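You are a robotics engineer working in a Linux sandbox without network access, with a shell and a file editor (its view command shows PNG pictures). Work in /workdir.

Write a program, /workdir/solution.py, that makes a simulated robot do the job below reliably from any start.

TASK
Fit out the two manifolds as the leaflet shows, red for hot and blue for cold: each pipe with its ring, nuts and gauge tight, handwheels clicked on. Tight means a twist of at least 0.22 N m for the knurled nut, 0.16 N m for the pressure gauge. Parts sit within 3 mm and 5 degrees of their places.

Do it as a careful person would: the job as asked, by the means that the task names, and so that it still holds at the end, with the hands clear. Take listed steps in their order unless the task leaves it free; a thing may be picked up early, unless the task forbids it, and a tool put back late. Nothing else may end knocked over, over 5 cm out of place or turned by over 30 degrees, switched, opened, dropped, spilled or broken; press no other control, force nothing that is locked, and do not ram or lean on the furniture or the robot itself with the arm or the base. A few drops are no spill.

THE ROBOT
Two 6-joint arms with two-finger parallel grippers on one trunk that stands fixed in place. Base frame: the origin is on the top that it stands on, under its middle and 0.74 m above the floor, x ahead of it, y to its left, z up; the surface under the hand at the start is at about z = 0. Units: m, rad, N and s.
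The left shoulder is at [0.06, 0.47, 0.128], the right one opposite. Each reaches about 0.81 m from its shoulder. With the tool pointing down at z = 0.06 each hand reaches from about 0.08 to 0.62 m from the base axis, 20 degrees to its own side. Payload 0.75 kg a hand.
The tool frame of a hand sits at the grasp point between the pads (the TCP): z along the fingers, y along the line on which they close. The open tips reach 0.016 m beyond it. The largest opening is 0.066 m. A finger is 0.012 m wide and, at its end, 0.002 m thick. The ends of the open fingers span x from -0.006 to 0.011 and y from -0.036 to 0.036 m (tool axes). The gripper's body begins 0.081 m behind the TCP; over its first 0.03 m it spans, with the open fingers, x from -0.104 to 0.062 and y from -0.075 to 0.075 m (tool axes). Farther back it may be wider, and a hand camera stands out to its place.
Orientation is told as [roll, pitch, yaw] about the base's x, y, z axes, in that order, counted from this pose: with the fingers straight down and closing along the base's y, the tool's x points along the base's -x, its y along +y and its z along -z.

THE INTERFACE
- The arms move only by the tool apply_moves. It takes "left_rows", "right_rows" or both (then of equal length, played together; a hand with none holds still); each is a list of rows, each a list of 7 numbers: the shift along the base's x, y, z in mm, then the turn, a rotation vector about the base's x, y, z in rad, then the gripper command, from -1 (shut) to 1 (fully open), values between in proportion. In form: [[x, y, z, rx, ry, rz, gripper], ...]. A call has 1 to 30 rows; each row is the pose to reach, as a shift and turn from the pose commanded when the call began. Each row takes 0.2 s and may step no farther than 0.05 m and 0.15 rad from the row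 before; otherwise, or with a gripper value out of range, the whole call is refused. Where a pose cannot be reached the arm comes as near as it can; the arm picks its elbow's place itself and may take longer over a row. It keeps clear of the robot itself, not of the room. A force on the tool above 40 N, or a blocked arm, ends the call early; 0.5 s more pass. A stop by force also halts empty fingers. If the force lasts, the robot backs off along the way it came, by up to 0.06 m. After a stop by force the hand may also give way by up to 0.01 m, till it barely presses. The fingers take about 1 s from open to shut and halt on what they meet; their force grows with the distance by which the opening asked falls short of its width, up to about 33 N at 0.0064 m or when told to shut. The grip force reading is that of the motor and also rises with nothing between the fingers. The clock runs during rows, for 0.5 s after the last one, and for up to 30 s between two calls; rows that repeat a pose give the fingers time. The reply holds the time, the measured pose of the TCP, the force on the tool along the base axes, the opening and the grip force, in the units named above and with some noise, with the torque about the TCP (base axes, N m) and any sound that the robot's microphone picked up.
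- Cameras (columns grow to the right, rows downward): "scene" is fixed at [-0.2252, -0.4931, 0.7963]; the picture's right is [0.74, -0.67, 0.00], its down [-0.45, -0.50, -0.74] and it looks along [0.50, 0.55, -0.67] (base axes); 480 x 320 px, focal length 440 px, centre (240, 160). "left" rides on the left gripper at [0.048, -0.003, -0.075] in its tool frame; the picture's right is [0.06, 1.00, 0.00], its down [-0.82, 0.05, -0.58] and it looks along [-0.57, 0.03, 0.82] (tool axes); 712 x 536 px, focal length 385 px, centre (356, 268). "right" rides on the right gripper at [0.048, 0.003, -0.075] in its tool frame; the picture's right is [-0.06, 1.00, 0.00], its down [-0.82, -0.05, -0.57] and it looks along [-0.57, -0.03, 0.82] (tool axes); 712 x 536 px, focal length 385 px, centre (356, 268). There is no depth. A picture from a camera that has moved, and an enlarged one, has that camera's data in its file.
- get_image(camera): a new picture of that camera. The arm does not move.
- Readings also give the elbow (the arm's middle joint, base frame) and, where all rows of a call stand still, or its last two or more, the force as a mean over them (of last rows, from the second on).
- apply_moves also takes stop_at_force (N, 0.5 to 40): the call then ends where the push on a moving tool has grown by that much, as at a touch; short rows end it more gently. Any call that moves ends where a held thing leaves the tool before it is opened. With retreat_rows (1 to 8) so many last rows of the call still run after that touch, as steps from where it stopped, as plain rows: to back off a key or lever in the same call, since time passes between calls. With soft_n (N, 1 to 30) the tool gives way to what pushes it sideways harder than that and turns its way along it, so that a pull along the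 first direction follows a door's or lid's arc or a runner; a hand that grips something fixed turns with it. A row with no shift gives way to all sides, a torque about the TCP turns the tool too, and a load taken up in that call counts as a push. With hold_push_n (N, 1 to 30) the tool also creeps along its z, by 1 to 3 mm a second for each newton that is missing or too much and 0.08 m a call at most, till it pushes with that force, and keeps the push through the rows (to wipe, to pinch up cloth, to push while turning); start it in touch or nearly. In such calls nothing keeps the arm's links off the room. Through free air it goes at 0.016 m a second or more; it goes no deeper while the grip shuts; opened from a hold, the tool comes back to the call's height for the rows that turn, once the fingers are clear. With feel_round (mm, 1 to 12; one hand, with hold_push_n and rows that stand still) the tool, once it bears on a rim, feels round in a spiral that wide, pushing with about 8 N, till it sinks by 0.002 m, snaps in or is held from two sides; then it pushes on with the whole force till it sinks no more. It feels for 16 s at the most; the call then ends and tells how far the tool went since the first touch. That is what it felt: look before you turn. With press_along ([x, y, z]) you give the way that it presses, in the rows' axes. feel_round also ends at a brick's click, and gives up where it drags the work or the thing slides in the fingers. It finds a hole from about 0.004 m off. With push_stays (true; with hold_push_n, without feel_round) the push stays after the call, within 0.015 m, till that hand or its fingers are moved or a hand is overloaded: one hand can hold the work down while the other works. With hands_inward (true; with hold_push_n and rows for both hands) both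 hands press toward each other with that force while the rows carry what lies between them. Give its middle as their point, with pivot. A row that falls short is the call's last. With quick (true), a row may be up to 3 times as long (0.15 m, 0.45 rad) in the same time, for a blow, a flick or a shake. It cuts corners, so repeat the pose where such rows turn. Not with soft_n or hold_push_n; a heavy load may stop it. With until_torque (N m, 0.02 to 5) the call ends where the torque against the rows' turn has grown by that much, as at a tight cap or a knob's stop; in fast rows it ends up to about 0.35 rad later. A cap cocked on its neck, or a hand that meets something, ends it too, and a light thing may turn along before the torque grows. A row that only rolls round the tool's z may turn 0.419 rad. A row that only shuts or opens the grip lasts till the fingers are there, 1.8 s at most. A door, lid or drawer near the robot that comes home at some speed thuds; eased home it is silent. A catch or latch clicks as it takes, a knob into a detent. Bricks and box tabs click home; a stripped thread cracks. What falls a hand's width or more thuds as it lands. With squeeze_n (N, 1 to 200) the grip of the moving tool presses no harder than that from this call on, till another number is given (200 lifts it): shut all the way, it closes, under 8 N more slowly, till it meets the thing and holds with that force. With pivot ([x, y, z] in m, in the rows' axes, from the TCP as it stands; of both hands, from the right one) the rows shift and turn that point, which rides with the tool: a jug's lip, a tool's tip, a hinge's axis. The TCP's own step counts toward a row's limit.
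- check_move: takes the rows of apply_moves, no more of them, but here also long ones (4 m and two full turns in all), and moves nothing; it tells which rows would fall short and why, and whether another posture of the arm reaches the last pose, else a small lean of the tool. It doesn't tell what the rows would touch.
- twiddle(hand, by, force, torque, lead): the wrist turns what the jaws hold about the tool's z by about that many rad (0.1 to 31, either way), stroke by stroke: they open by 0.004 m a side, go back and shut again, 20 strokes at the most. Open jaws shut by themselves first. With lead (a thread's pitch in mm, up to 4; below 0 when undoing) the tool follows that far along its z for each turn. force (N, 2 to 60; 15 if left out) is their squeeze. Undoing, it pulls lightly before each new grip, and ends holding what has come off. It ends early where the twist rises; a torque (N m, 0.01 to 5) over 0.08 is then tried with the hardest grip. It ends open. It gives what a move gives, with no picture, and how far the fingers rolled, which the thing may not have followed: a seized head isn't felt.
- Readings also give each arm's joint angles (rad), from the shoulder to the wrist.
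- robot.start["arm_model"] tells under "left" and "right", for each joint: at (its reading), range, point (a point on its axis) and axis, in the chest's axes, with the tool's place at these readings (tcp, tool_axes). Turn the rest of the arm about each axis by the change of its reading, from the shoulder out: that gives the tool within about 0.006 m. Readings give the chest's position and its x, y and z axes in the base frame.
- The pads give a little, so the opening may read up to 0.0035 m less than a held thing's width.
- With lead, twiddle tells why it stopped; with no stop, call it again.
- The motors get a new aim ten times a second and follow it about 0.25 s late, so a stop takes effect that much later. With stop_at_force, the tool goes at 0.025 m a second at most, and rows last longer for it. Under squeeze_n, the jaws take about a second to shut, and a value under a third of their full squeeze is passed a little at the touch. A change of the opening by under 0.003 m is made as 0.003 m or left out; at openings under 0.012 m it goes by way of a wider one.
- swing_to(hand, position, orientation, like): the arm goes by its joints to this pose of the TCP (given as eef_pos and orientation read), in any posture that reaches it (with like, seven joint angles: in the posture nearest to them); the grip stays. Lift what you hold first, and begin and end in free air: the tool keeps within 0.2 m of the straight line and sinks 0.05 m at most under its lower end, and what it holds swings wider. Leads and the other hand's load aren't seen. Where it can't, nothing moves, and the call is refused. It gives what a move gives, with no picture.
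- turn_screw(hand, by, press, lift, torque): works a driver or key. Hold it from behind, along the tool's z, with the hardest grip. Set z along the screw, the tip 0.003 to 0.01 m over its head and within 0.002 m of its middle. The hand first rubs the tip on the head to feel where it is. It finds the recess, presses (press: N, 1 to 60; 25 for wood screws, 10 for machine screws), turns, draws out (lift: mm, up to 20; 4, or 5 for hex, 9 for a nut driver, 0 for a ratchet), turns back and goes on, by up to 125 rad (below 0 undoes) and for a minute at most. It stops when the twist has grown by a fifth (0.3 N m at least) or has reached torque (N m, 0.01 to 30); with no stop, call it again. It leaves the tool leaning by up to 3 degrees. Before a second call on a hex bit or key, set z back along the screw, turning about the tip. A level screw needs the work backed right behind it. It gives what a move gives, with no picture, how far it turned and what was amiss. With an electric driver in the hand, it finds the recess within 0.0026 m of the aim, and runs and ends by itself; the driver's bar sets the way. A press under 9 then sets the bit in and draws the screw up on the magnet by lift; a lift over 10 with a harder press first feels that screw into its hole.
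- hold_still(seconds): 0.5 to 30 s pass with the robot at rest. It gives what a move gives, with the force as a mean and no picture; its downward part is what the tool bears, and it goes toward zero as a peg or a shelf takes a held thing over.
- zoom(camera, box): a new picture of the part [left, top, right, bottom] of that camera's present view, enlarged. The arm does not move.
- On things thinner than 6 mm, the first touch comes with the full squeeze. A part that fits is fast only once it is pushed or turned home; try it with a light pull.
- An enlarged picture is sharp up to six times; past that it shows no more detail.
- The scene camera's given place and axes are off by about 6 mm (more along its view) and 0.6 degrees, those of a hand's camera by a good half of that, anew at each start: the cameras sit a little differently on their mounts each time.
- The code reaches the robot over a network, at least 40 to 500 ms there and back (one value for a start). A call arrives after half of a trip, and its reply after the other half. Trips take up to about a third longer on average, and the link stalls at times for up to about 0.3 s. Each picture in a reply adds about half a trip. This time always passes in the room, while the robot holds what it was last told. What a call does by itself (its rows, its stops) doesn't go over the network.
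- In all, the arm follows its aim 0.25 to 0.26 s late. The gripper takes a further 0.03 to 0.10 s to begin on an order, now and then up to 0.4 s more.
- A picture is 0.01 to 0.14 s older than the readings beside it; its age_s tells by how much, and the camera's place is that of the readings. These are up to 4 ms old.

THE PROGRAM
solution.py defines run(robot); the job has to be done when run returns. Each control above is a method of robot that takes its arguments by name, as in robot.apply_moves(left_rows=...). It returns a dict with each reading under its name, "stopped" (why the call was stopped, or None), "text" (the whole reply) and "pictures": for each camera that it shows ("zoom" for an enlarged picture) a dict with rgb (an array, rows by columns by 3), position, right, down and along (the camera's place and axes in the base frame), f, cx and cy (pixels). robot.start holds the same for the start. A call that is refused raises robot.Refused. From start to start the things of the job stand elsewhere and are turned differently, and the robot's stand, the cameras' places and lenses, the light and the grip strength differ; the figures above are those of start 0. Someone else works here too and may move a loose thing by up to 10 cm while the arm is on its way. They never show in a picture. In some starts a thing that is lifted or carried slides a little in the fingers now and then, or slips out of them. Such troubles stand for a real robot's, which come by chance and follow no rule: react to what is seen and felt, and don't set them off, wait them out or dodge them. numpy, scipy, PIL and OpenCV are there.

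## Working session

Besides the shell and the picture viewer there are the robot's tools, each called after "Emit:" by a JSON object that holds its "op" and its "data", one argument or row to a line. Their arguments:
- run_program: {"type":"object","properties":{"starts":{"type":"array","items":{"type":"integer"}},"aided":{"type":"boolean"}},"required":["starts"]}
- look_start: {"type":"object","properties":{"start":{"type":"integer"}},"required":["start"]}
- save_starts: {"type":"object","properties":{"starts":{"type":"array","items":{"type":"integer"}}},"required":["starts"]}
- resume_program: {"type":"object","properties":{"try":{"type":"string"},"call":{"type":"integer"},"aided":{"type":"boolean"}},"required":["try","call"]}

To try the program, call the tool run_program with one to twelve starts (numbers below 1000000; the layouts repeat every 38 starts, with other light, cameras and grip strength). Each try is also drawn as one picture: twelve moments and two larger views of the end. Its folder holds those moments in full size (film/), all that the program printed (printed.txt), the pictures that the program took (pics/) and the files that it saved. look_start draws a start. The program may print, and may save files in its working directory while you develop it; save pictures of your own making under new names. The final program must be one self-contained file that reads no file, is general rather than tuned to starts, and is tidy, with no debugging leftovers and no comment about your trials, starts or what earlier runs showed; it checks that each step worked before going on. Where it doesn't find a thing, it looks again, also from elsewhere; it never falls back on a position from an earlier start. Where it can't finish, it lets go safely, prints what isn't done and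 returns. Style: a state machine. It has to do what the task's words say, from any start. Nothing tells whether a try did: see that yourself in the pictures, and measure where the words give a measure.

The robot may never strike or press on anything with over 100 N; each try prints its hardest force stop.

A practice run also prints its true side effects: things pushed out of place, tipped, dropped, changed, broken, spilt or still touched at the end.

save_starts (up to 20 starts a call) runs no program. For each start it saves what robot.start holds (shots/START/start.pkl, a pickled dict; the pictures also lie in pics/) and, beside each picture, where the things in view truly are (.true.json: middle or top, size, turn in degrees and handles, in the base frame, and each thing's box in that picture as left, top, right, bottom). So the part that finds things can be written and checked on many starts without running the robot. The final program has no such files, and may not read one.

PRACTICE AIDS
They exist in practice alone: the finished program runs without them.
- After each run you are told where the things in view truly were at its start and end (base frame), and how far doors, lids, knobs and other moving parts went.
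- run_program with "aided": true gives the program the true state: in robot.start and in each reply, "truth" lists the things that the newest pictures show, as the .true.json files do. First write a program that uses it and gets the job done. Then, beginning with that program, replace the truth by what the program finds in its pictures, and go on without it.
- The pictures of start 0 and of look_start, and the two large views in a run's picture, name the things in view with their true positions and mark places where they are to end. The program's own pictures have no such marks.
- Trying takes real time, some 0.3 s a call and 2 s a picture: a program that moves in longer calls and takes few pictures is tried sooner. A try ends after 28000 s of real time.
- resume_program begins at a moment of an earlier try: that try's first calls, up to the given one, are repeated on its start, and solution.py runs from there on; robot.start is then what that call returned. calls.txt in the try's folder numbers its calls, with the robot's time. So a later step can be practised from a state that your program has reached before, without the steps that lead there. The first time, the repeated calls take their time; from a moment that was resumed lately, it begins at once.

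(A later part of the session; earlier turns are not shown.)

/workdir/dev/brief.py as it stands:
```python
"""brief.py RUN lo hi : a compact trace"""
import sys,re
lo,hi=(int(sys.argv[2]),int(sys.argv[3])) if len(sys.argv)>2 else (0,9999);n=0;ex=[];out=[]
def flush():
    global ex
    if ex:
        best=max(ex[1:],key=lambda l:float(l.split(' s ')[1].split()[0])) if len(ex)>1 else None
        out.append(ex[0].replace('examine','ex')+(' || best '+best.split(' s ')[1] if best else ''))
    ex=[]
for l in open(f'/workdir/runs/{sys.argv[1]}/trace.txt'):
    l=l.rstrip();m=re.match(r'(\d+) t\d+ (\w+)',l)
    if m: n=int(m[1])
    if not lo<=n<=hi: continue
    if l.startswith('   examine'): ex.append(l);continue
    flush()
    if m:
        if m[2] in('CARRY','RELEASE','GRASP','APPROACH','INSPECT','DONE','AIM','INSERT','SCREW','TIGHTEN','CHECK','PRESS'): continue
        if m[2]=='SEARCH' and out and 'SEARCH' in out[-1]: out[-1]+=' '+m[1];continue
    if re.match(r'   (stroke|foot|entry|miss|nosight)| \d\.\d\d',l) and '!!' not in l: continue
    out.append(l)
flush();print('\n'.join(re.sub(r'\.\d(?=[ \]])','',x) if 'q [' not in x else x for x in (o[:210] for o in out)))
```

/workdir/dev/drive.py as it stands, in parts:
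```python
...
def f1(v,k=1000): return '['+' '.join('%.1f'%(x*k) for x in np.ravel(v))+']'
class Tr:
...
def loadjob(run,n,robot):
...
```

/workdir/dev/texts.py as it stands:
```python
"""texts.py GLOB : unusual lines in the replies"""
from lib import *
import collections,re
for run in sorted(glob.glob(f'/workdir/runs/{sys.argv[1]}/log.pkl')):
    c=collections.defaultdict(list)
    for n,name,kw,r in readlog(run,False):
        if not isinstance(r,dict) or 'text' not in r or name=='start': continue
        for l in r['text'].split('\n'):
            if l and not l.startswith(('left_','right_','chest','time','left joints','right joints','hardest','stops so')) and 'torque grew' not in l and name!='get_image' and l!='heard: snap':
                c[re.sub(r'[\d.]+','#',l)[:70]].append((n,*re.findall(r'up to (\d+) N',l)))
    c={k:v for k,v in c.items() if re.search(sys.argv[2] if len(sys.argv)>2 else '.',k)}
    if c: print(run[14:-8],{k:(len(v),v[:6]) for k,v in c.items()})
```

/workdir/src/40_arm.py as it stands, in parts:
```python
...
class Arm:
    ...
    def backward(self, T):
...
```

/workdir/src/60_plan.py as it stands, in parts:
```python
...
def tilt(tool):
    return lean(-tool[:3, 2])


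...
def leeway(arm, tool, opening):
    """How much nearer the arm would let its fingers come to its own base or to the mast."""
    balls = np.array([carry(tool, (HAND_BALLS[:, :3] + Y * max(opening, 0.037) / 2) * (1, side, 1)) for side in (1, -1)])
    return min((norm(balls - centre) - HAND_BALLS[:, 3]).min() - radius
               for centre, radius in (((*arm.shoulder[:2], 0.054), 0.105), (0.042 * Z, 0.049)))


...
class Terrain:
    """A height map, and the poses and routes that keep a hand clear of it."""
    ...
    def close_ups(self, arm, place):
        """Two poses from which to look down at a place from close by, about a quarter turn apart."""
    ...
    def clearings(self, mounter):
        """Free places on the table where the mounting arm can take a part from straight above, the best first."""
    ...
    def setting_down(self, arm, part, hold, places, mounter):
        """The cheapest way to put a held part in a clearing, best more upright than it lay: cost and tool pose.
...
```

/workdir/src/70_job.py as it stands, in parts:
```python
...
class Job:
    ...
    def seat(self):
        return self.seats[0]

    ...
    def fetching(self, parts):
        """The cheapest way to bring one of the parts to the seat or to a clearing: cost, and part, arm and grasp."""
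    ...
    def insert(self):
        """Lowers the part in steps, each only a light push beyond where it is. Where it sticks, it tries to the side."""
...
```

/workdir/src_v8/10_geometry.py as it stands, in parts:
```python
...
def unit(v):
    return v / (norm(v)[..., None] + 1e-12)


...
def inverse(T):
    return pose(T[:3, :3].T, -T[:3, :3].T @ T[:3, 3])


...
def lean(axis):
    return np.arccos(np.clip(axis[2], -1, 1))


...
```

```bash
cd /workdir/dev; cat > /tmp/r.py <<'E'
import sys;sys.path.insert(0,'/workdir/dev')
from drive import *
class R: n=0;last={'time':0}
Tr.robot=R;os.environ['S']='choose'
for run,n in (('038_start203',384),('038_start206',65),('038_start209',350),('038_start207',274),('038_start205',73),('038_start208',209),('038_start201',252)):
    job,st=loadjob(run,n,R);t0=time.time()
    parts=[p for p in job.table.loose if p.kind is job.seat.kind];cost,plan=job.fetching(parts)
    if plan is None: print(run,'no plan');continue
    part,a,g=plan;t1=time.time();cu=Terrain(job.table).close_ups(a,part.at)
    print(run,a.side,f1(part.at),'cost %.1f tilt %.2f leeway %.0f'%(cost,tilt(g),1000*leeway(a,g,part.kind.opening)),'cpu %.1f %.1f'%(t1-t0,time.time()-t1),[('%.1f'%tilt(T),f1(a.backward(T)[3:],1)) for T in cu])
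    hold=inverse(g)@part.T;t=Terrain(job.table);job.table.loose.remove(part);t=Terrain(job.table)
    c,tool=t.setting_down(a,part,hold,t.clearings(job.mounter),job.mounter)
    if tool is not None: P_=tool@hold;print('    set down',f1(P_[:3,3]),'lean %.0f'%(57.3*lean(P_[:3,2])),'radial %.2f'%(P_[:3,2]@unit((P_[:3,3]-job.mounter.shoulder)*(1,1,0))),'c %.1f'%c)
E
python /tmp/r.py; python lean.py '03[1-7]_*' 2>&1 | tail -14
```

```text
038_start203 left [13.3 147.8 25.0] cost 5.1 tilt 0.97 leeway 27 cpu 1.1 0.1 [('0.4', '[-0.4 0.7 0.9]'), ('0.4', '[0.5 0.9 -1.6]')]
    set down [162.0 141.0 19.0] lean 0 radial 0.00 c 0.4
038_start206 left [21.8 106.8 19.0] cost 9.8 tilt 0.54 leeway 39 cpu 0.5 0.1 [('0.4', '[0.1 0.6 -0.2]')]
    set down [159.0 138.0 25.0] lean 90 radial 0.29 c 6.1
038_start209 left [141.9 355.9 24.2] cost 14.5 tilt 0.22 leeway 8 cpu 0.2 0.0 [('0.4', '[0.0 1.5 0.1]'), ('0.4', '[-0.2 1.3 2.6]')]
    set down [168.0 171.0 21.0] lean 54 radial 0.27 c 6.2
038_start207 left [167.8 137.9 16.5] cost 9.2 tilt 0.23 leeway 104 cpu 0.7 0.1 [('0.0', '[0.0 1.1 0.1]'), ('0.0', '[0.0 1.1 -1.3]')]
    set down [168.0 138.0 16.5] lean 90 radial 0.31 c 6.6
038_start205 no plan
038_start208 left [207.4 214.9 25.0] cost 10.6 tilt 0.03 leeway 144 cpu 0.2 0.0 [('0.0', '[0.0 1.1 -0.3]'), ('0.0', '[0.0 1.1 -1.7]')]
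    set down [135.0 231.0 21.0] lean 54 radial 0.43 c 3.2
038_start201 left [341.4 -131.2 12.5] cost 9.7 tilt 0.94 leeway 225 cpu 1.5 0.0 [('0.4', '[0.1 1.0 -0.1]')]
    set down [165.0 213.0 16.5] lean 90 radial 0.13 c 4.6
031_start14 122.6 291.9 4.5 tilt was 0.00 now 0.20 cost 0.6 lean 105 top 320
031_start27 263.7 467.3 44.0 tilt was 0.00 now 0.00 cost 0.3 lean 1 top 319
031_start27 137.7 321.2 4.5 tilt was 0.20 now 0.20 cost 0.5 lean 106 top 320
031_start27 149.6 603.1 4.5 tilt was 0.20 now 0.20 cost 0.6 lean 9 top 320
031_start29 201.1 471.4 4.5 tilt was 0.20 now 0.20 cost 1.1 lean 30 top 295
031_start3 239.7 423.6 4.5 tilt was 0.00 now 0.00 cost 0.3 lean 44 top 320
031_start32 139.7 366.3 4.5 tilt was 0.20 now 0.20 cost 4.0 lean 103 top 320
031_start33 173.2 320.5 4.5 tilt was 0.20 now 0.20 cost 0.6 lean 103 top 320
031_start5 259.8 465.5 44.0 tilt was 0.00 now 0.00 cost 0.3 lean 23 top 319
Traceback (most recent call last):
  File "/workdir/dev/lean.py", line 7, in <module>
    L=open(run+'/trace.txt').read().split('\n')
      ~~~~^^^^^^^^^^^^^^^^^^
FileNotFoundError: [Errno 2] No such file or directory: '/workdir/runs/032_start39/trace.txt'
```

Emit:
{"op": "run_program", "data": {
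  "starts": [68,18,57,65,76,77,210,211,212,213],
  "aided": true
}}

```text
start 68: the program ran to its end; ended at 1510 s after 829 calls; force stops 0; side effects: none; picture: runs/039_start68/film.png
truly, at the start (base frame, m): pipe stub middle [0.265, 0.365, 0.044], turned -90.0 degrees; pipe stub middle [0.385, 0.365, 0.044], turned -90.0 degrees; copper ring middle [0.549, 0.37, 0.005], turned 155.0 degrees; pipe stub middle [0.445, 0.365, 0.044], turned -90.0 degrees; copper ring middle [0.49, 0.294, 0.005], turned -157.0 degrees; pipe stub middle [0.325, 0.365, 0.044], turned -90.0 degrees; copper ring middle [0.466, 0.245, 0.005], turned -159.0 degrees; knurled nut middle [0.171, 0.108, 0.013], turned -123.0 degrees; knurled nut middle [0.355, -0.061, 0.013], turned -91.0 degrees; knurled nut middle [0.415, -0.102, 0.013], turned 112.0 degrees; knurled nut middle [0.132, -0.216, 0.013], turned -167.0 degrees; valve handwheel middle [0.132, -0.124, 0.01], turned 60.0 degrees; valve handwheel middle [0.456, 0.026, 0.01], turned 123.0 degrees; pressure gauge middle [0.439, 0.134, 0.019], turned 169.0 degrees; neutral bar middle [0.225, -0.465, 0.012], turned 0.0 degrees; subpanel cover middle [0.403, -0.41, 0.016], turned -180.0 degrees
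truly, at the end (base frame, m): pipe stub middle [0.361, 0.17, 0.1], turned -136.0 degrees; pipe stub middle [0.36, 0.105, 0.1], turned -121.0 degrees; pipe stub middle [0.269, 0.105, 0.1], turned -135.0 degrees; pipe stub middle [0.269, 0.17, 0.1], turned -151.0 degrees; knurled nut middle [0.361, 0.105, 0.082], turned 52.0 degrees; knurled nut middle [0.361, 0.17, 0.082], turned -129.0 degrees; knurled nut middle [0.269, 0.17, 0.082], turned 38.0 degrees; knurled nut middle [0.269, 0.105, 0.082], turned 1.0 degrees; valve handwheel middle [0.361, 0.24, 0.09], turned 90.0 degrees; valve handwheel middle [0.269, 0.24, 0.09], turned 129.0 degrees; pressure gauge middle [0.269, 0.025, 0.087], turned -98.0 degrees; subpanel cover middle [0.403, -0.41, 0.016], turned -180.0 degrees; neutral bar middle [0.225, -0.465, 0.012], turned 0.0 degrees; cable entry middle [0.225, -0.29, 0.017], turned -90.0 degrees; breaker schedule card middle [0.622, -0.355, 0.059], turned -90.0 degrees; leaflet middle [0.654, -0.68, 0.133], turned -90.0 degrees
t 1509.9 calls 829 left 0 undone 0 197:carry>set_down|206:approach>inspect|210:inspect>search|224:carry>set_down|235:grasp:something is in the way|516:tighten:it is not tight|569:insert:the part did not go in|790:tighten:it is not tight

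start 18: the program ran to its end; ended at 1010 s after 589 calls; force stops 0; side effects: none; picture: runs/039_start18/film.png
truly, at the start (base frame, m): pipe stub middle [0.265, 0.365, 0.044], turned -90.0 degrees; copper ring middle [0.285, 0.561, 0.005], turned -132.0 degrees; pipe stub middle [0.385, 0.365, 0.044], turned -90.0 degrees; copper ring middle [0.084, 0.319, 0.005], turned 11.0 degrees; pipe stub middle [0.445, 0.365, 0.044], turned -90.0 degrees; copper ring middle [0.489, 0.312, 0.005], turned -128.0 degrees; pipe stub middle [0.325, 0.365, 0.044], turned -90.0 degrees; copper ring middle [0.35, 0.449, 0.005], turned -76.0 degrees; knurled nut middle [0.122, 0.041, 0.013], turned -78.0 degrees; knurled nut middle [0.497, -0.215, 0.013], turned -143.0 degrees; knurled nut middle [0.476, 0.218, 0.013], turned -117.0 degrees; knurled nut middle [0.099, -0.047, 0.013], turned -176.0 degrees; valve handwheel middle [0.223, -0.044, 0.01], turned 68.0 degrees; valve handwheel middle [0.185, 0.171, 0.01], turned -26.0 degrees; pressure gauge middle [0.292, -0.219, 0.019], turned 126.0 degrees; subpanel cover middle [0.403, -0.41, 0.016], turned -180.0 degrees
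truly, at the end (base frame, m): pipe stub middle [0.361, 0.105, 0.1], turned -105.0 degrees; pipe stub middle [0.361, 0.17, 0.1], turned -134.0 degrees; pipe stub middle [0.269, 0.105, 0.1], turned -134.0 degrees; pipe stub middle [0.269, 0.17, 0.1], turned -135.0 degrees; knurled nut middle [0.361, 0.17, 0.082], turned 168.0 degrees; knurled nut middle [0.269, 0.17, 0.082], turned -100.0 degrees; knurled nut middle [0.361, 0.105, 0.082], turned 157.0 degrees; knurled nut middle [0.269, 0.105, 0.082], turned 41.0 degrees; valve handwheel middle [0.361, 0.24, 0.09], turned -51.0 degrees; valve handwheel middle [0.269, 0.24, 0.09], turned -162.0 degrees; pressure gauge middle [0.269, 0.025, 0.087], turned -176.0 degrees; subpanel cover middle [0.403, -0.41, 0.016], turned -180.0 degrees; cable entry middle [0.225, -0.29, 0.017], turned -90.0 degrees; breaker schedule card middle [0.622, -0.355, 0.059], turned -90.0 degrees; leaflet middle [0.654, -0.68, 0.133], turned -90.0 degrees; leaflet middle [0.643, 0.2, 0.133], turned -90.0 degrees
t 1010.2 calls 589 left 0 undone 0 402:carry>set_down

start 57: the program ran to its end; ended at 1179 s after 685 calls; force stops 0; side effects: none; picture: runs/039_start57/film.png
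truly, at the start (base frame, m): pipe stub middle [0.265, 0.315, 0.044], turned -90.0 degrees; copper ring middle [0.124, 0.323, 0.005], turned 81.0 degrees; pipe stub middle [0.385, 0.315, 0.044], turned -90.0 degrees; copper ring middle [0.194, 0.294, 0.005], turned 40.0 degrees; pipe stub middle [0.445, 0.315, 0.044], turned -90.0 degrees; copper ring middle [0.471, 0.182, 0.005], turned -133.0 degrees; pipe stub middle [0.325, 0.315, 0.044], turned -90.0 degrees; copper ring middle [0.433, 0.39, 0.005], turned -107.0 degrees; knurled nut middle [0.177, -0.006, 0.013], turned 109.0 degrees; knurled nut middle [0.292, -0.134, 0.013], turned 9.0 degrees; knurled nut middle [0.496, -0.001, 0.013], turned -160.0 degrees; knurled nut middle [0.403, -0.096, 0.013], turned 168.0 degrees; valve handwheel middle [0.31, -0.207, 0.01], turned 72.0 degrees; valve handwheel middle [0.542, -0.234, 0.01], turned 23.0 degrees; pressure gauge middle [0.199, -0.13, 0.019], turned -105.0 degrees; cable entry middle [0.225, -0.34, 0.017], turned -90.0 degrees
truly, at the end (base frame, m): pipe stub middle [0.361, 0.055, 0.1], turned -136.0 degrees; pipe stub middle [0.361, 0.12, 0.1], turned -121.0 degrees; pipe stub middle [0.269, 0.055, 0.1], turned -137.0 degrees; pipe stub middle [0.269, 0.12, 0.1], turned -122.0 degrees; knurled nut middle [0.361, 0.055, 0.082], turned 44.0 degrees; knurled nut middle [0.269, 0.055, 0.082], turned 129.0 degrees; knurled nut middle [0.361, 0.12, 0.082], turned 148.0 degrees; knurled nut middle [0.269, 0.12, 0.082], turned -141.0 degrees; valve handwheel middle [0.361, 0.19, 0.09], turned -142.0 degrees; valve handwheel middle [0.269, 0.19, 0.09], turned 8.0 degrees; pressure gauge middle [0.269, -0.025, 0.087], turned -54.0 degrees; cable entry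 middle [0.225, -0.41, 0.017], turned -90.0 degrees; subpanel cover middle [0.403, -0.46, 0.016], turned -180.0 degrees; neutral bar middle [0.225, -0.515, 0.012], turned 0.0 degrees; cable entry middle [0.225, -0.34, 0.017], turned -90.0 degrees; breaker schedule card middle [0.622, -0.405, 0.059], turned -90.0 degrees
t 1179.0 calls 685 left 0 undone 0 108:approach>inspect|112:inspect>search|375:carry>set_down|460:carry>set_down|544:carry>set_down|589:carry>set_down

start 65: the program ran to its end; ended at 1214 s after 622 calls; force stops 0; side effects: none; picture: runs/039_start65/film.png
truly, at the start (base frame, m): pipe stub middle [0.265, 0.465, 0.044], turned -90.0 degrees; copper ring middle [0.138, 0.319, 0.005], turned -165.0 degrees; pipe stub middle [0.385, 0.465, 0.044], turned -90.0 degrees; copper ring middle [0.321, 0.42, 0.005], turned -176.0 degrees; pipe stub middle [0.445, 0.465, 0.044], turned -90.0 degrees; pipe stub middle [0.325, 0.465, 0.044], turned -90.0 degrees; copper ring middle [0.461, 0.364, 0.005], turned -76.0 degrees; knurled nut middle [0.3, -0.006, 0.013], turned 123.0 degrees; knurled nut middle [0.499, 0.158, 0.013], turned -28.0 degrees; knurled nut middle [0.481, 0.091, 0.013], turned 3.0 degrees; knurled nut middle [0.577, -0.072, 0.013], turned 49.0 degrees; valve handwheel middle [0.387, -0.047, 0.01], turned -64.0 degrees; valve handwheel middle [0.437, -0.135, 0.01], turned -40.0 degrees; pressure gauge middle [0.221, 0.104, 0.031], turned 97.0 degrees; subpanel cover middle [0.403, -0.31, 0.016], turned -180.0 degrees; cable entry middle [0.225, -0.19, 0.017], turned -90.0 degrees
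truly, at the end (base frame, m): pipe stub middle [0.361, 0.205, 0.1], turned -135.0 degrees; pipe stub middle [0.361, 0.27, 0.1], turned -150.0 degrees; pipe stub middle [0.269, 0.27, 0.1], turned -149.0 degrees; pipe stub middle [0.269, 0.205, 0.1], turned -135.0 degrees; knurled nut middle [0.361, 0.205, 0.082], turned -158.0 degrees; knurled nut middle [0.269, 0.205, 0.082], turned 53.0 degrees; knurled nut middle [0.361, 0.27, 0.082], turned -63.0 degrees; knurled nut middle [0.269, 0.27, 0.082], turned 12.0 degrees; valve handwheel middle [0.361, 0.34, 0.09], turned -64.0 degrees; valve handwheel middle [0.269, 0.34, 0.09], turned -40.0 degrees; pressure gauge middle [0.269, 0.125, 0.087], turned 150.0 degrees; subpanel cover middle [0.403, -0.31, 0.016], turned -180.0 degrees; cable entry middle [0.225, -0.26, 0.017], turned -90.0 degrees; cable entry middle [0.225, -0.19, 0.017], turned -90.0 degrees; leaflet middle [0.654, -0.58, 0.133], turned -90.0 degrees; breaker schedule card middle [0.622, -0.255, 0.059], turned -90.0 degrees
t 1214.1 calls 622 left 0 undone 0 176:approach>inspect|435:carry>set_down

start 76: the program ran to its end; ended at 1170 s after 644 calls; force stops 0; side effects: none; picture: runs/039_start76/film.png
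truly, at the start (base frame, m): pipe stub middle [0.265, 0.315, 0.044], turned -90.0 degrees; copper ring middle [0.214, 0.367, 0.005], turned -176.0 degrees; pipe stub middle [0.385, 0.315, 0.044], turned -90.0 degrees; copper ring middle [0.262, 0.271, 0.005], turned -174.0 degrees; pipe stub middle [0.445, 0.315, 0.044], turned -90.0 degrees; copper ring middle [0.099, 0.284, 0.005], turned 104.0 degrees; pipe stub middle [0.325, 0.315, 0.044], turned -90.0 degrees; copper ring middle [0.499, 0.126, 0.005], turned -166.0 degrees; knurled nut middle [0.114, -0.122, 0.013], turned -5.0 degrees; knurled nut middle [0.409, -0.127, 0.013], turned -133.0 degrees; knurled nut middle [0.167, -0.053, 0.013], turned -20.0 degrees; knurled nut middle [0.494, -0.293, 0.013], turned 101.0 degrees; valve handwheel middle [0.143, 0.104, 0.01], turned 97.0 degrees; valve handwheel middle [0.451, 0.021, 0.01], turned -101.0 degrees; pressure gauge middle [0.312, -0.114, 0.019], turned 99.0 degrees; subpanel cover middle [0.403, -0.46, 0.016], turned -180.0 degrees
truly, at the end (base frame, m): pipe stub middle [0.361, 0.055, 0.1], turned -135.0 degrees; pipe stub middle [0.361, 0.12, 0.1], turned -120.0 degrees; pipe stub middle [0.269, 0.12, 0.1], turned -139.0 degrees; pipe stub middle [0.269, 0.055, 0.1], turned -118.0 degrees; copper ring middle [0.269, 0.056, 0.084], turned -138.0 degrees; knurled nut middle [0.361, 0.12, 0.082], turned -41.0 degrees; knurled nut middle [0.269, 0.055, 0.082], turned -35.0 degrees; knurled nut middle [0.361, 0.055, 0.082], turned 19.0 degrees; knurled nut middle [0.269, 0.12, 0.082], turned 83.0 degrees; valve handwheel middle [0.361, 0.19, 0.09], turned -114.0 degrees; valve handwheel middle [0.269, 0.19, 0.09], turned -56.0 degrees; pressure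 gauge middle [0.269, -0.025, 0.087], turned 119.0 degrees; subpanel cover middle [0.403, -0.46, 0.016], turned -180.0 degrees; breaker schedule card middle [0.622, -0.405, 0.059], turned -90.0 degrees
t 1169.7 calls 644 left 0 undone 0 400:carry>set_down|410:approach>inspect|414:inspect>search|540:carry>set_down

start 77: the program ran to its end; ended at 1327 s after 705 calls; force stops 0; side effects: none; picture: runs/039_start77/film.png
truly, at the start (base frame, m): pipe stub middle [0.265, 0.315, 0.044], turned -90.0 degrees; copper ring middle [0.529, 0.41, 0.005], turned -7.0 degrees; pipe stub middle [0.385, 0.315, 0.044], turned -90.0 degrees; copper ring middle [0.128, 0.16, 0.005], turned 109.0 degrees; pipe stub middle [0.445, 0.315, 0.044], turned -90.0 degrees; copper ring middle [0.445, 0.019, 0.005], turned 33.0 degrees; pipe stub middle [0.325, 0.315, 0.044], turned -90.0 degrees; copper ring middle [0.189, 0.328, 0.005], turned 54.0 degrees; knurled nut middle [0.126, 0.087, 0.013], turned 71.0 degrees; knurled nut middle [0.19, 0.125, 0.013], turned -175.0 degrees; knurled nut middle [0.2, -0.233, 0.013], turned 98.0 degrees; knurled nut middle [0.376, -0.155, 0.013], turned -47.0 degrees; valve handwheel middle [0.468, -0.099, 0.01], turned -125.0 degrees; valve handwheel middle [0.184, -0.168, 0.01], turned -104.0 degrees; pressure gauge middle [0.504, -0.028, 0.019], turned 6.0 degrees; cable entry middle [0.225, -0.41, 0.017], turned -90.0 degrees
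truly, at the end (base frame, m): pipe stub middle [0.361, 0.12, 0.1], turned -135.0 degrees; pipe stub middle [0.361, 0.055, 0.1], turned -142.0 degrees; pipe stub middle [0.269, 0.055, 0.1], turned -137.0 degrees; pipe stub middle [0.269, 0.12, 0.1], turned -118.0 degrees; knurled nut middle [0.361, 0.055, 0.082], turned -174.0 degrees; knurled nut middle [0.361, 0.12, 0.082], turned -6.0 degrees; knurled nut middle [0.269, 0.12, 0.082], turned 32.0 degrees; knurled nut middle [0.269, 0.055, 0.082], turned 35.0 degrees; valve handwheel middle [0.361, 0.19, 0.09], turned -114.0 degrees; valve handwheel middle [0.269, 0.19, 0.09], turned -90.0 degrees; pressure gauge middle [0.269, -0.025, 0.087], turned 104.0 degrees; subpanel cover middle [0.403, -0.46, 0.016], turned -180.0 degrees; cable entry middle [0.225, -0.41, 0.017], turned -90.0 degrees; neutral bar middle [0.225, -0.515, 0.012], turned 0.0 degrees; cable entry middle [0.225, -0.34, 0.017], turned -90.0 degrees; breaker schedule card middle [0.622, -0.405, 0.059], turned -90.0 degrees
t 1326.4 calls 705 left 0 undone 0 396:tighten:it is not tight|496:carry>set_down|575:carry>set_down

start 210: the program ran to its end; ended at 1504 s after 531 calls; force stops 0; side effects: man nut1 was dropped, not set down; man nut4 was dropped, not set down; picture: runs/039_start210/film.png
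truly, at the start (base frame, m): pipe stub middle [0.265, 0.365, 0.044], turned -90.0 degrees; copper ring middle [0.513, 0.138, 0.005], turned -16.0 degrees; pipe stub middle [0.385, 0.365, 0.044], turned -90.0 degrees; copper ring middle [0.174, 0.287, 0.005], turned 70.0 degrees; pipe stub middle [0.445, 0.365, 0.044], turned -90.0 degrees; copper ring middle [0.479, 0.444, 0.005], turned -31.0 degrees; pipe stub middle [0.325, 0.365, 0.044], turned -90.0 degrees; copper ring middle [0.503, 0.266, 0.005], turned 10.0 degrees; knurled nut middle [0.335, -0.072, 0.013], turned 111.0 degrees; knurled nut middle [0.408, -0.089, 0.013], turned -65.0 degrees; knurled nut middle [0.168, -0.201, 0.013], turned -155.0 degrees; knurled nut middle [0.08, 0.048, 0.013], turned 9.0 degrees; valve handwheel middle [0.198, -0.071, 0.01], turned 11.0 degrees; valve handwheel middle [0.585, -0.144, 0.01], turned -118.0 degrees; pressure gauge middle [0.509, -0.067, 0.019], turned 16.0 degrees; subpanel cover middle [0.403, -0.41, 0.016], turned -180.0 degrees
truly, at the end (base frame, m): pipe stub middle [0.265, 0.365, 0.044], turned -90.0 degrees; copper ring middle [0.513, 0.138, 0.005], turned -16.0 degrees; pipe stub middle [0.385, 0.365, 0.044], turned -90.0 degrees; copper ring middle [0.174, 0.287, 0.005], turned 70.0 degrees; pipe stub middle [0.445, 0.365, 0.044], turned -90.0 degrees; pipe stub middle [0.325, 0.365, 0.044], turned -90.0 degrees; copper ring middle [0.503, 0.266, 0.005], turned 10.0 degrees; knurled nut middle [0.161, 0.052, 0.013], turned -180.0 degrees; knurled nut middle [0.444, -0.085, 0.017], turned -42.0 degrees; knurled nut middle [0.163, 0.19, 0.017], turned -44.0 degrees; valve handwheel middle [0.198, -0.071, 0.01], turned 11.0 degrees; valve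 handwheel middle [0.585, -0.144, 0.01], turned -118.0 degrees; pressure gauge middle [0.162, 0.14, 0.019], turned 46.0 degrees; subpanel cover middle [0.403, -0.41, 0.016], turned -180.0 degrees; cable entry middle [0.225, -0.36, 0.017], turned -90.0 degrees; cable entry middle [0.225, -0.29, 0.017], turned -90.0 degrees
t 1504.1 calls 531 left 0 undone 0 
90:63 0:55 90:56 90:478 180:694

start 211: the program ran to its end; ended at 1336 s after 391 calls; force stops 0; side effects: none; picture: runs/039_start211/film.png
truly, at the start (base frame, m): pipe stub middle [0.265, 0.315, 0.044], turned -90.0 degrees; copper ring middle [0.575, 0.381, 0.005], turned -144.0 degrees; pipe stub middle [0.385, 0.315, 0.044], turned -90.0 degrees; pipe stub middle [0.445, 0.315, 0.044], turned -90.0 degrees; copper ring middle [0.446, 0.18, 0.005], turned -61.0 degrees; pipe stub middle [0.325, 0.315, 0.044], turned -90.0 degrees; copper ring middle [0.454, 0.037, 0.005], turned 105.0 degrees; knurled nut middle [0.29, -0.306, 0.013], turned -22.0 degrees; knurled nut middle [0.163, -0.011, 0.013], turned -103.0 degrees; knurled nut middle [0.151, 0.209, 0.013], turned 17.0 degrees; knurled nut middle [0.555, -0.243, 0.013], turned -137.0 degrees; valve handwheel middle [0.209, -0.248, 0.01], turned 148.0 degrees; pressure gauge middle [0.382, -0.196, 0.019], turned -63.0 degrees; cable entry middle [0.225, -0.41, 0.017], turned -90.0 degrees; neutral bar middle [0.225, -0.515, 0.012], turned 0.0 degrees; subpanel cover middle [0.403, -0.46, 0.016], turned -180.0 degrees
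truly, at the end (base frame, m): pipe stub middle [0.265, 0.315, 0.044], turned -90.0 degrees; pipe stub middle [0.385, 0.315, 0.044], turned -90.0 degrees; pipe stub middle [0.445, 0.315, 0.044], turned -90.0 degrees; pipe stub middle [0.325, 0.315, 0.044], turned -90.0 degrees; knurled nut middle [0.29, -0.306, 0.013], turned -22.0 degrees; knurled nut middle [0.163, -0.011, 0.013], turned -103.0 degrees; knurled nut middle [0.163, 0.188, 0.013], turned 32.0 degrees; knurled nut middle [0.555, -0.243, 0.013], turned -137.0 degrees; valve handwheel middle [0.209, -0.248, 0.01], turned 148.0 degrees; pressure gauge middle [0.16, 0.088, 0.02], turned 107.0 degrees; subpanel cover middle [0.403, -0.46, 0.016], turned -180.0 degrees; cable entry middle [0.225, -0.41, 0.017], turned -90.0 degrees; cable entry middle [0.225, -0.34, 0.017], turned -90.0 degrees; neutral bar middle [0.225, -0.515, 0.012], turned 0.0 degrees; breaker schedule card middle [0.622, -0.405, 0.059], turned -90.0 degrees
t 1335.3 calls 391 left 0 undone 0 
180:169 91:198 91:145 53:59 180:252 142:324

start 212: the program ran to its end; ended at 526 s after 154 calls; force stops 0; side effects: none; picture: runs/039_start212/film.png
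truly, at the start (base frame, m): pipe stub middle [0.265, 0.315, 0.044], turned -90.0 degrees; copper ring middle [0.145, 0.227, 0.005], turned -46.0 degrees; pipe stub middle [0.385, 0.315, 0.044], turned -90.0 degrees; copper ring middle [0.381, 0.387, 0.005], turned 163.0 degrees; pipe stub middle [0.445, 0.315, 0.044], turned -90.0 degrees; pipe stub middle [0.325, 0.315, 0.044], turned -90.0 degrees; copper ring middle [0.174, 0.281, 0.005], turned -110.0 degrees; knurled nut middle [0.069, -0.21, 0.013], turned 30.0 degrees; knurled nut middle [0.177, 0.002, 0.013], turned 11.0 degrees; knurled nut middle [0.493, -0.038, 0.013], turned 33.0 degrees; knurled nut middle [0.232, -0.17, 0.013], turned 166.0 degrees; valve handwheel middle [0.358, -0.299, 0.01], turned 159.0 degrees; valve handwheel middle [0.461, 0.07, 0.01], turned 102.0 degrees; pressure gauge middle [0.497, 0.168, 0.019], turned -135.0 degrees; subpanel cover middle [0.403, -0.46, 0.016], turned -180.0 degrees; cable entry middle [0.225, -0.34, 0.017], turned -90.0 degrees
truly, at the end (base frame, m): pipe stub middle [0.265, 0.315, 0.044], turned -90.0 degrees; copper ring middle [0.145, 0.227, 0.005], turned -46.0 degrees; pipe stub middle [0.385, 0.315, 0.044], turned -90.0 degrees; copper ring middle [0.381, 0.387, 0.005], turned 163.0 degrees; pipe stub middle [0.445, 0.315, 0.044], turned -90.0 degrees; pipe stub middle [0.325, 0.315, 0.044], turned -90.0 degrees; copper ring middle [0.174, 0.281, 0.005], turned -110.0 degrees; knurled nut middle [0.069, -0.21, 0.013], turned 30.0 degrees; knurled nut middle [0.177, 0.002, 0.013], turned 11.0 degrees; knurled nut middle [0.493, -0.038, 0.013], turned 33.0 degrees; knurled nut middle [0.232, -0.17, 0.013], turned 166.0 degrees; valve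 handwheel middle [0.358, -0.299, 0.01], turned 159.0 degrees; valve handwheel middle [0.164, 0.105, 0.01], turned 162.0 degrees; pressure gauge middle [0.544, 0.114, 0.031], turned -5.0 degrees; subpanel cover middle [0.403, -0.46, 0.016], turned -180.0 degrees; cable entry middle [0.225, -0.34, 0.017], turned -90.0 degrees
t 526.4 calls 154 left 0 undone 0 
53:72 135:FAIL@153

start 213: the program ran to its end; ended at 1601 s after 649 calls; force stops 0; side effects: man nut1 was dropped, not set down; man nut3 was dropped, not set down; picture: runs/039_start213/film.png
truly, at the start (base frame, m): pipe stub middle [0.265, 0.465, 0.044], turned -90.0 degrees; copper ring middle [0.191, 0.58, 0.005], turned -59.0 degrees; pipe stub middle [0.385, 0.465, 0.044], turned -90.0 degrees; copper ring middle [0.491, 0.344, 0.005], turned -150.0 degrees; pipe stub middle [0.445, 0.465, 0.044], turned -90.0 degrees; copper ring middle [0.348, 0.577, 0.005], turned 156.0 degrees; pipe stub middle [0.325, 0.465, 0.044], turned -90.0 degrees; copper ring middle [0.185, 0.533, 0.005], turned 80.0 degrees; knurled nut middle [0.43, -0.112, 0.013], turned 92.0 degrees; knurled nut middle [0.32, -0.062, 0.013], turned -153.0 degrees; knurled nut middle [0.183, 0.218, 0.013], turned -40.0 degrees; knurled nut middle [0.161, 0.054, 0.013], turned -134.0 degrees; valve handwheel middle [0.474, 0.104, 0.01], turned 96.0 degrees; valve handwheel middle [0.597, -0.043, 0.01], turned 167.0 degrees; pressure gauge middle [0.447, 0.017, 0.021], turned -9.0 degrees; subpanel cover middle [0.403, -0.31, 0.016], turned -180.0 degrees
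truly, at the end (base frame, m): pipe stub middle [0.265, 0.465, 0.044], turned -90.0 degrees; copper ring middle [0.191, 0.58, 0.005], turned -59.0 degrees; pipe stub middle [0.385, 0.465, 0.044], turned -90.0 degrees; copper ring middle [0.491, 0.344, 0.005], turned -150.0 degrees; pipe stub middle [0.445, 0.465, 0.044], turned -90.0 degrees; copper ring middle [0.348, 0.577, 0.005], turned 156.0 degrees; pipe stub middle [0.325, 0.465, 0.044], turned -90.0 degrees; copper ring middle [0.185, 0.533, 0.005], turned 80.0 degrees; knurled nut middle [0.468, 0.241, 0.017], turned -180.0 degrees; knurled nut middle [0.332, -0.19, 0.016], turned 131.0 degrees; knurled nut middle [0.16, 0.241, 0.016], turned -45.0 degrees; knurled nut middle [0.123, -0.04, 0.017], turned 143.0 degrees; valve handwheel middle [0.474, 0.104, 0.01], turned 96.0 degrees; valve handwheel middle [0.597, -0.043, 0.01], turned 167.0 degrees; pressure gauge middle [0.447, 0.017, 0.021], turned -9.0 degrees; subpanel cover middle [0.403, -0.31, 0.016], turned -180.0 degrees
t 1600.6 calls 649 left 0 undone 0 
90:44 90:24 0:65 0:29 0:29 180:FAIL@648
```

```bash
cd /workdir; cp -r src src_v9; cd dev; python texts.py '039_*' 'lean|out of reach' | cut -c1-250; python brief.py 039_start213 195 700 | grep -v '^   right' | cut -c1-140 | head -75
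```

```text
201 t492 CHOOSE l nut on the hot manifold
   inspected nut [472 240 18] lean 90 az 90 s 0.64 T-me [0 -1 -1] tilt 90
205 t504 CHOOSE l nut on the hot manifold
   inspected nut [148 148 18] lean 90 az 68 s 0.76 T-me [-0 0 -1] tilt 90
209 t524 CHOOSE l nut on the hot manifold
   left [148.9 148.0 18.0] tilt 0.02 q [-1.3 0.2 2.1 0.0 0.9 0.6] crowd 0.2
   ex 211 nut s 0.79 moved [-0 0 1] T-me [-0 -0 -2] tilt 90
214 t542 SET_DOWN l
   hold 216 share 0.86 shift [-0 0 1] turn 0 T-me [-0 0 -1] tilt 90
221 t553 CHOOSE l nut on the hot manifold
   inspected nut [164 238 17] lean 90 az 0 s 0.59 T-me [-0 -1 -0] tilt 90
225 t564 CHOOSE l nut on the hot manifold
   left [164.8 238.3 17.8] tilt 0.24 q [-1.4 -0.1 2.5 0.3 0.8 1.5] crowd 0.1
   ex 227 nut s 0.55 moved [-0 -0 1] T-me [0 -0 -2] tilt 90
230 t585 SET_DOWN l
   hold 232 share 0.77 shift [-0 -0 1] turn 2 T-me [-0 -0 -1] tilt 88
237 t596 CHOOSE l nut on the hot manifold
   inspected nut [165 239 17] lean 91 az 45 s 0.60 T-me [-0 0 -1] tilt 90
241 t606 CHOOSE l nut on the hot manifold
   left [165.2 239.7 17.3] tilt 0.22 q [-1.3 -0.0 2.3 0.2 0.9 0.9] crowd 0.1
   ex 243 nut s 0.69 moved [0 -1 0] T-me [-0 1 -1] tilt 90
246 t625 SET_DOWN l
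   hold 248 share 0.76 shift [1 -0 0] turn 3 T-me [0 0 -1] tilt 86
253 t635 CHOOSE l nut on the hot manifold
   inspected nut [164 240 17] lean 90 az 45 s 0.62 T-me [0 0 -1] tilt 90
257 t644 CHOOSE l nut on the hot manifold
   left [164.6 240.2 17.6] tilt 0.22 q [-1.3 -0.0 2.3 0.2 0.9 0.9] crowd 0.1
   ex 259 nut s 0.67 moved [1 -2 0] T-me [-0 2 -2] tilt 90
262 t665 SET_DOWN l
   hold 264 share 0.78 shift [1 -0 0] turn 3 T-me [-0 -0 -2] tilt 87
269 t675 CHOOSE l nut on the hot manifold
   inspected nut [165 241 17] lean 90 az 46 s 0.66 T-me [0 -0 -1] tilt 90
273 t684 CHOOSE l nut on the hot manifold
   left [165.3 241.0 17.5] tilt 0.23 q [-1.3 -0.0 2.3 0.2 0.9 0.9] crowd 0.1
   ex 275 nut s 0.69 moved [-0 -1 0] T-me [0 0 -2] tilt 90
280 t706 SET_DOWN l
   hold 282 share 0.79 shift [1 -0 0] turn 3 T-me [0 -0 -1] tilt 87
287 t716 CHOOSE l nut on the hot manifold
   inspected nut [165 239 17] lean 90 az 45 s 0.59 T-me [-0 0 -1] tilt 90
291 t726 CHOOSE l nut on the hot manifold
   left [165.2 239.5 17.8] tilt 0.22 q [-1.3 -0.0 2.3 0.2 0.9 0.9] crowd 0.1
   ex 293 nut s 0.64 moved [0 -0 0] T-me [-1 1 -2] tilt 90
296 t746 SET_DOWN l
   hold 298 share 0.77 shift [0 -0 1] turn 3 T-me [0 0 -1] tilt 87
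303 t756 CHOOSE l nut on the hot manifold
   inspected nut [163 240 17] lean 90 az 45 s 0.59 T-me [0 -0 -1] tilt 90
307 t765 CHOOSE l nut on the hot manifold
   left [163.7 240.7 17.7] tilt 0.22 q [-1.3 -0.0 2.3 0.2 0.9 0.9] crowd 0.1
   ex 309 nut s 0.66 moved [2 -2 0] T-me [-1 2 -2] tilt 90
312 t784 SET_DOWN l
   hold 314 share 0.77 shift [0 -0 0] turn 3 T-me [1 -0 -1] tilt 87
319 t795 CHOOSE l nut on the hot manifold
   inspected nut [165 240 17] lean 90 az 46 s 0.59 T-me [0 0 -0] tilt 90
323 t804 CHOOSE l nut on the hot manifold
   left [165.2 240.3 17.5] tilt 0.23 q [-1.3 -0.0 2.3 0.2 1.0 0.9] crowd 0.1
   ex 325 nut s 0.68 moved [-0 -1 1] T-me [0 1 -1] tilt 90
328 t822 SET_DOWN l
   hold 330 share 0.77 shift [0 -0 0] turn 2 T-me [0 0 -1] tilt 87
335 t832 CHOOSE l nut on the hot manifold
   inspected nut [163 241 17] lean 91 az 45 s 0.57 T-me [1 -0 -0] tilt 90
339 t842 CHOOSE l nut on the hot manifold
   left [163.4 241.5 17.0] tilt 0.22 q [-1.3 -0.0 2.3 0.2 0.9 0.9] crowd 0.1
   ex 341 nut s 0.64 moved [1 -1 1] T-me [-0 1 -1] tilt 90
346 t865 SET_DOWN l
   hold 348 share 0.79 shift [1 -0 0] turn 3 T-me [0 0 -2] tilt 86
353 t876 CHOOSE l nut on the hot manifold
   inspected nut [162 241 18] lean 91 az 45 s 0.61 T-me [1 -1 -2] tilt 90
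357 t886 CHOOSE l nut on the hot manifold
   left [162.9 241.6 18.1] tilt 0.22 q [-1.3 -0.0 2.3 0.2 0.9 0.9] crowd 0.1
   ex 359 nut s 0.73 moved [2 -3 0] T-me [-0 2 -2] tilt 90
362 t904 SET_DOWN l
   hold 364 share 0.79 shift [1 -0 1] turn 3 T-me [1 0 -1] tilt 86
369 t914 CHOOSE l nut on the hot manifold
   inspected nut [164 240 17] lean 91 az 45 s 0.60 T-me [-0 0 -1] tilt 90
373 t924 CHOOSE l nut on the hot manifold
```

```bash
cd /workdir/dev; python brief.py 039_start212 70 160 | grep -v '^   right\|^   left' | cut -c1-130 | head -24; echo; grep -n -B7 -A6 'not tight' ../runs/039_start68/trace.txt ../runs/039_start77/trace.txt -h | cut -c1-260 | grep -v '^--'
```

```text
73 t156 CHOOSE l gauge on the cold manifold
   inspected gauge [460 119 20] lean 53 az 174 s 0.73 T-me [0 -0 0] tilt 53
77 t166 CHOOSE l gauge on the cold manifold
   ex 79 gauge s 0.81 moved [0 0 0] T-me [0 -0 0] tilt 53
   RECOVERED in 72 s
   FORCED DROP 86 [458 119 155]
88 t202 SEARCH l
   found blue handwheel [162 104 9] lean 0 s 1.00
   found gauge [285 204 33] lean 0 s 0.73
   TRUTH [('[543 111 31]', 135)]
92 t207 CHOOSE l gauge on the cold manifold
92 t207 SEARCH l 96 100 105 109 113 117 121 125 129 133 137 141 145 149
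   FAILED [('[543 112 31]', 135)]
153 t512 FINISH l
cpu {'wake': 0, 'find_plate': 1, 'survey': 2, 'search': 229, 'choose': 2, 'approach': 1, 'grasp': 0, 'carry': 0, 'set_down': 0, 'i

251-   stroke to 0.69 w 0.0316 off [-0.2 0.2 96.1]
252-   stroke to 1.36 w 0.0316 off [-0.1 0.2 95.9]
253-   stroke to 2.05 w 0.0316 off [0.3 0.1 95.8]
254-   stroke to 2.70 w 0.0316 off [0.2 -0.1 95.5]
255-   stroke to -2.05 w 0.0324 off [1.0 1.4 98.3]
256-   stroke to -1.38 w 0.0316 off [3.0 1.2 98.5]
257-489 t948 TIGHTEN l 
258: 0.05 0.08 0.11 0.05 0.07 0.05 0.06 0.05 0.05 0.13 0.07 0.06 0.13 0.09 0.13 0.04 0.13 0.06   !! HALT 516 it is not tight
259-518 t982 SCREW l 
260-   stroke to -2.05 w 0.0319 off [0.4 0.4 97.8]
261-   stroke to -1.83 w 0.0319 off [0.2 0.2 97.9]
262-527 t999 TIGHTEN l 
263- 0.45 0.43 0.42537 t1010 DONE l 
264-537 t1010 CHOOSE l nut on the cold manifold
341-   stroke to 2.71 w 0.0486 off [-1.1 1.3 110.4]
342-   stroke to -2.02 w 0.0489 off [1.3 1.3 107.9]
343-   stroke to -1.34 w 0.0489 off [1.8 0.4 107.5]
344-   stroke to -0.65 w 0.0489 off [1.1 -0.7 107.2]
345-   stroke to 0.04 w 0.0489 off [0.4 -1.5 107.0]
346-   stroke to 0.73 w 0.0489 off [-0.9 -1.4 107.0]
347-763 t1413 TIGHTEN l 
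348: 0.06 0.05 0.07 0.06 0.06 0.05 0.10 0.07 0.08 0.09 0.07 0.10 0.09 0.10 0.09 0.09 0.13 0.04 0.09   !! HALT 790 it is not tight
349-792 t1449 SCREW l 
350-   stroke to -2.03 w 0.0486 off [1.2 1.4 110.5]
351-   stroke to -1.73 w 0.0486 off [1.6 0.9 110.5]
352-808 t1478 TIGHTEN l 
353- 0.36 0.34 0.35826 t1502 DONE l 
354-826 t1502 CHOOSE l 
188-   stroke to 2.71 w 0.0315 off [0.6 -0.4 96.8]
189-   stroke to 2.71 w 0.0315 off [1.5 -0.7 97.2]
190-   stroke to 2.70 w 0.0323 off [-0.2 -0.1 95.8]
191-   stroke to -2.02 w 0.0321 off [-0.6 -1.4 99.3]
192-   stroke to -1.32 w 0.0321 off [-1.8 -0.5 99.3]
193-   stroke to -0.63 w 0.0321 off [-1.7 0.7 99.5]
194-367 t699 TIGHTEN l 
195: 0.08 0.06 0.13 0.12 0.12 0.04 0.05 0.05 0.07 0.07 0.04 0.05 0.08 0.07 0.14 0.06 0.09 0.03   !! HALT 396 it is not tight
196-398 t737 SCREW l 
197-   stroke to -2.03 w 0.0317 off [-1.0 -1.5 98.1]
198-   stroke to -1.57 w 0.0319 off [-2.2 -2.3 98.1]
199-407 t756 TIGHTEN l 
200- 0.24 0.28 0.34 0.37 0.40423 t776 DONE l 
201-423 t776 CHOOSE l nut on the cold manifold
```

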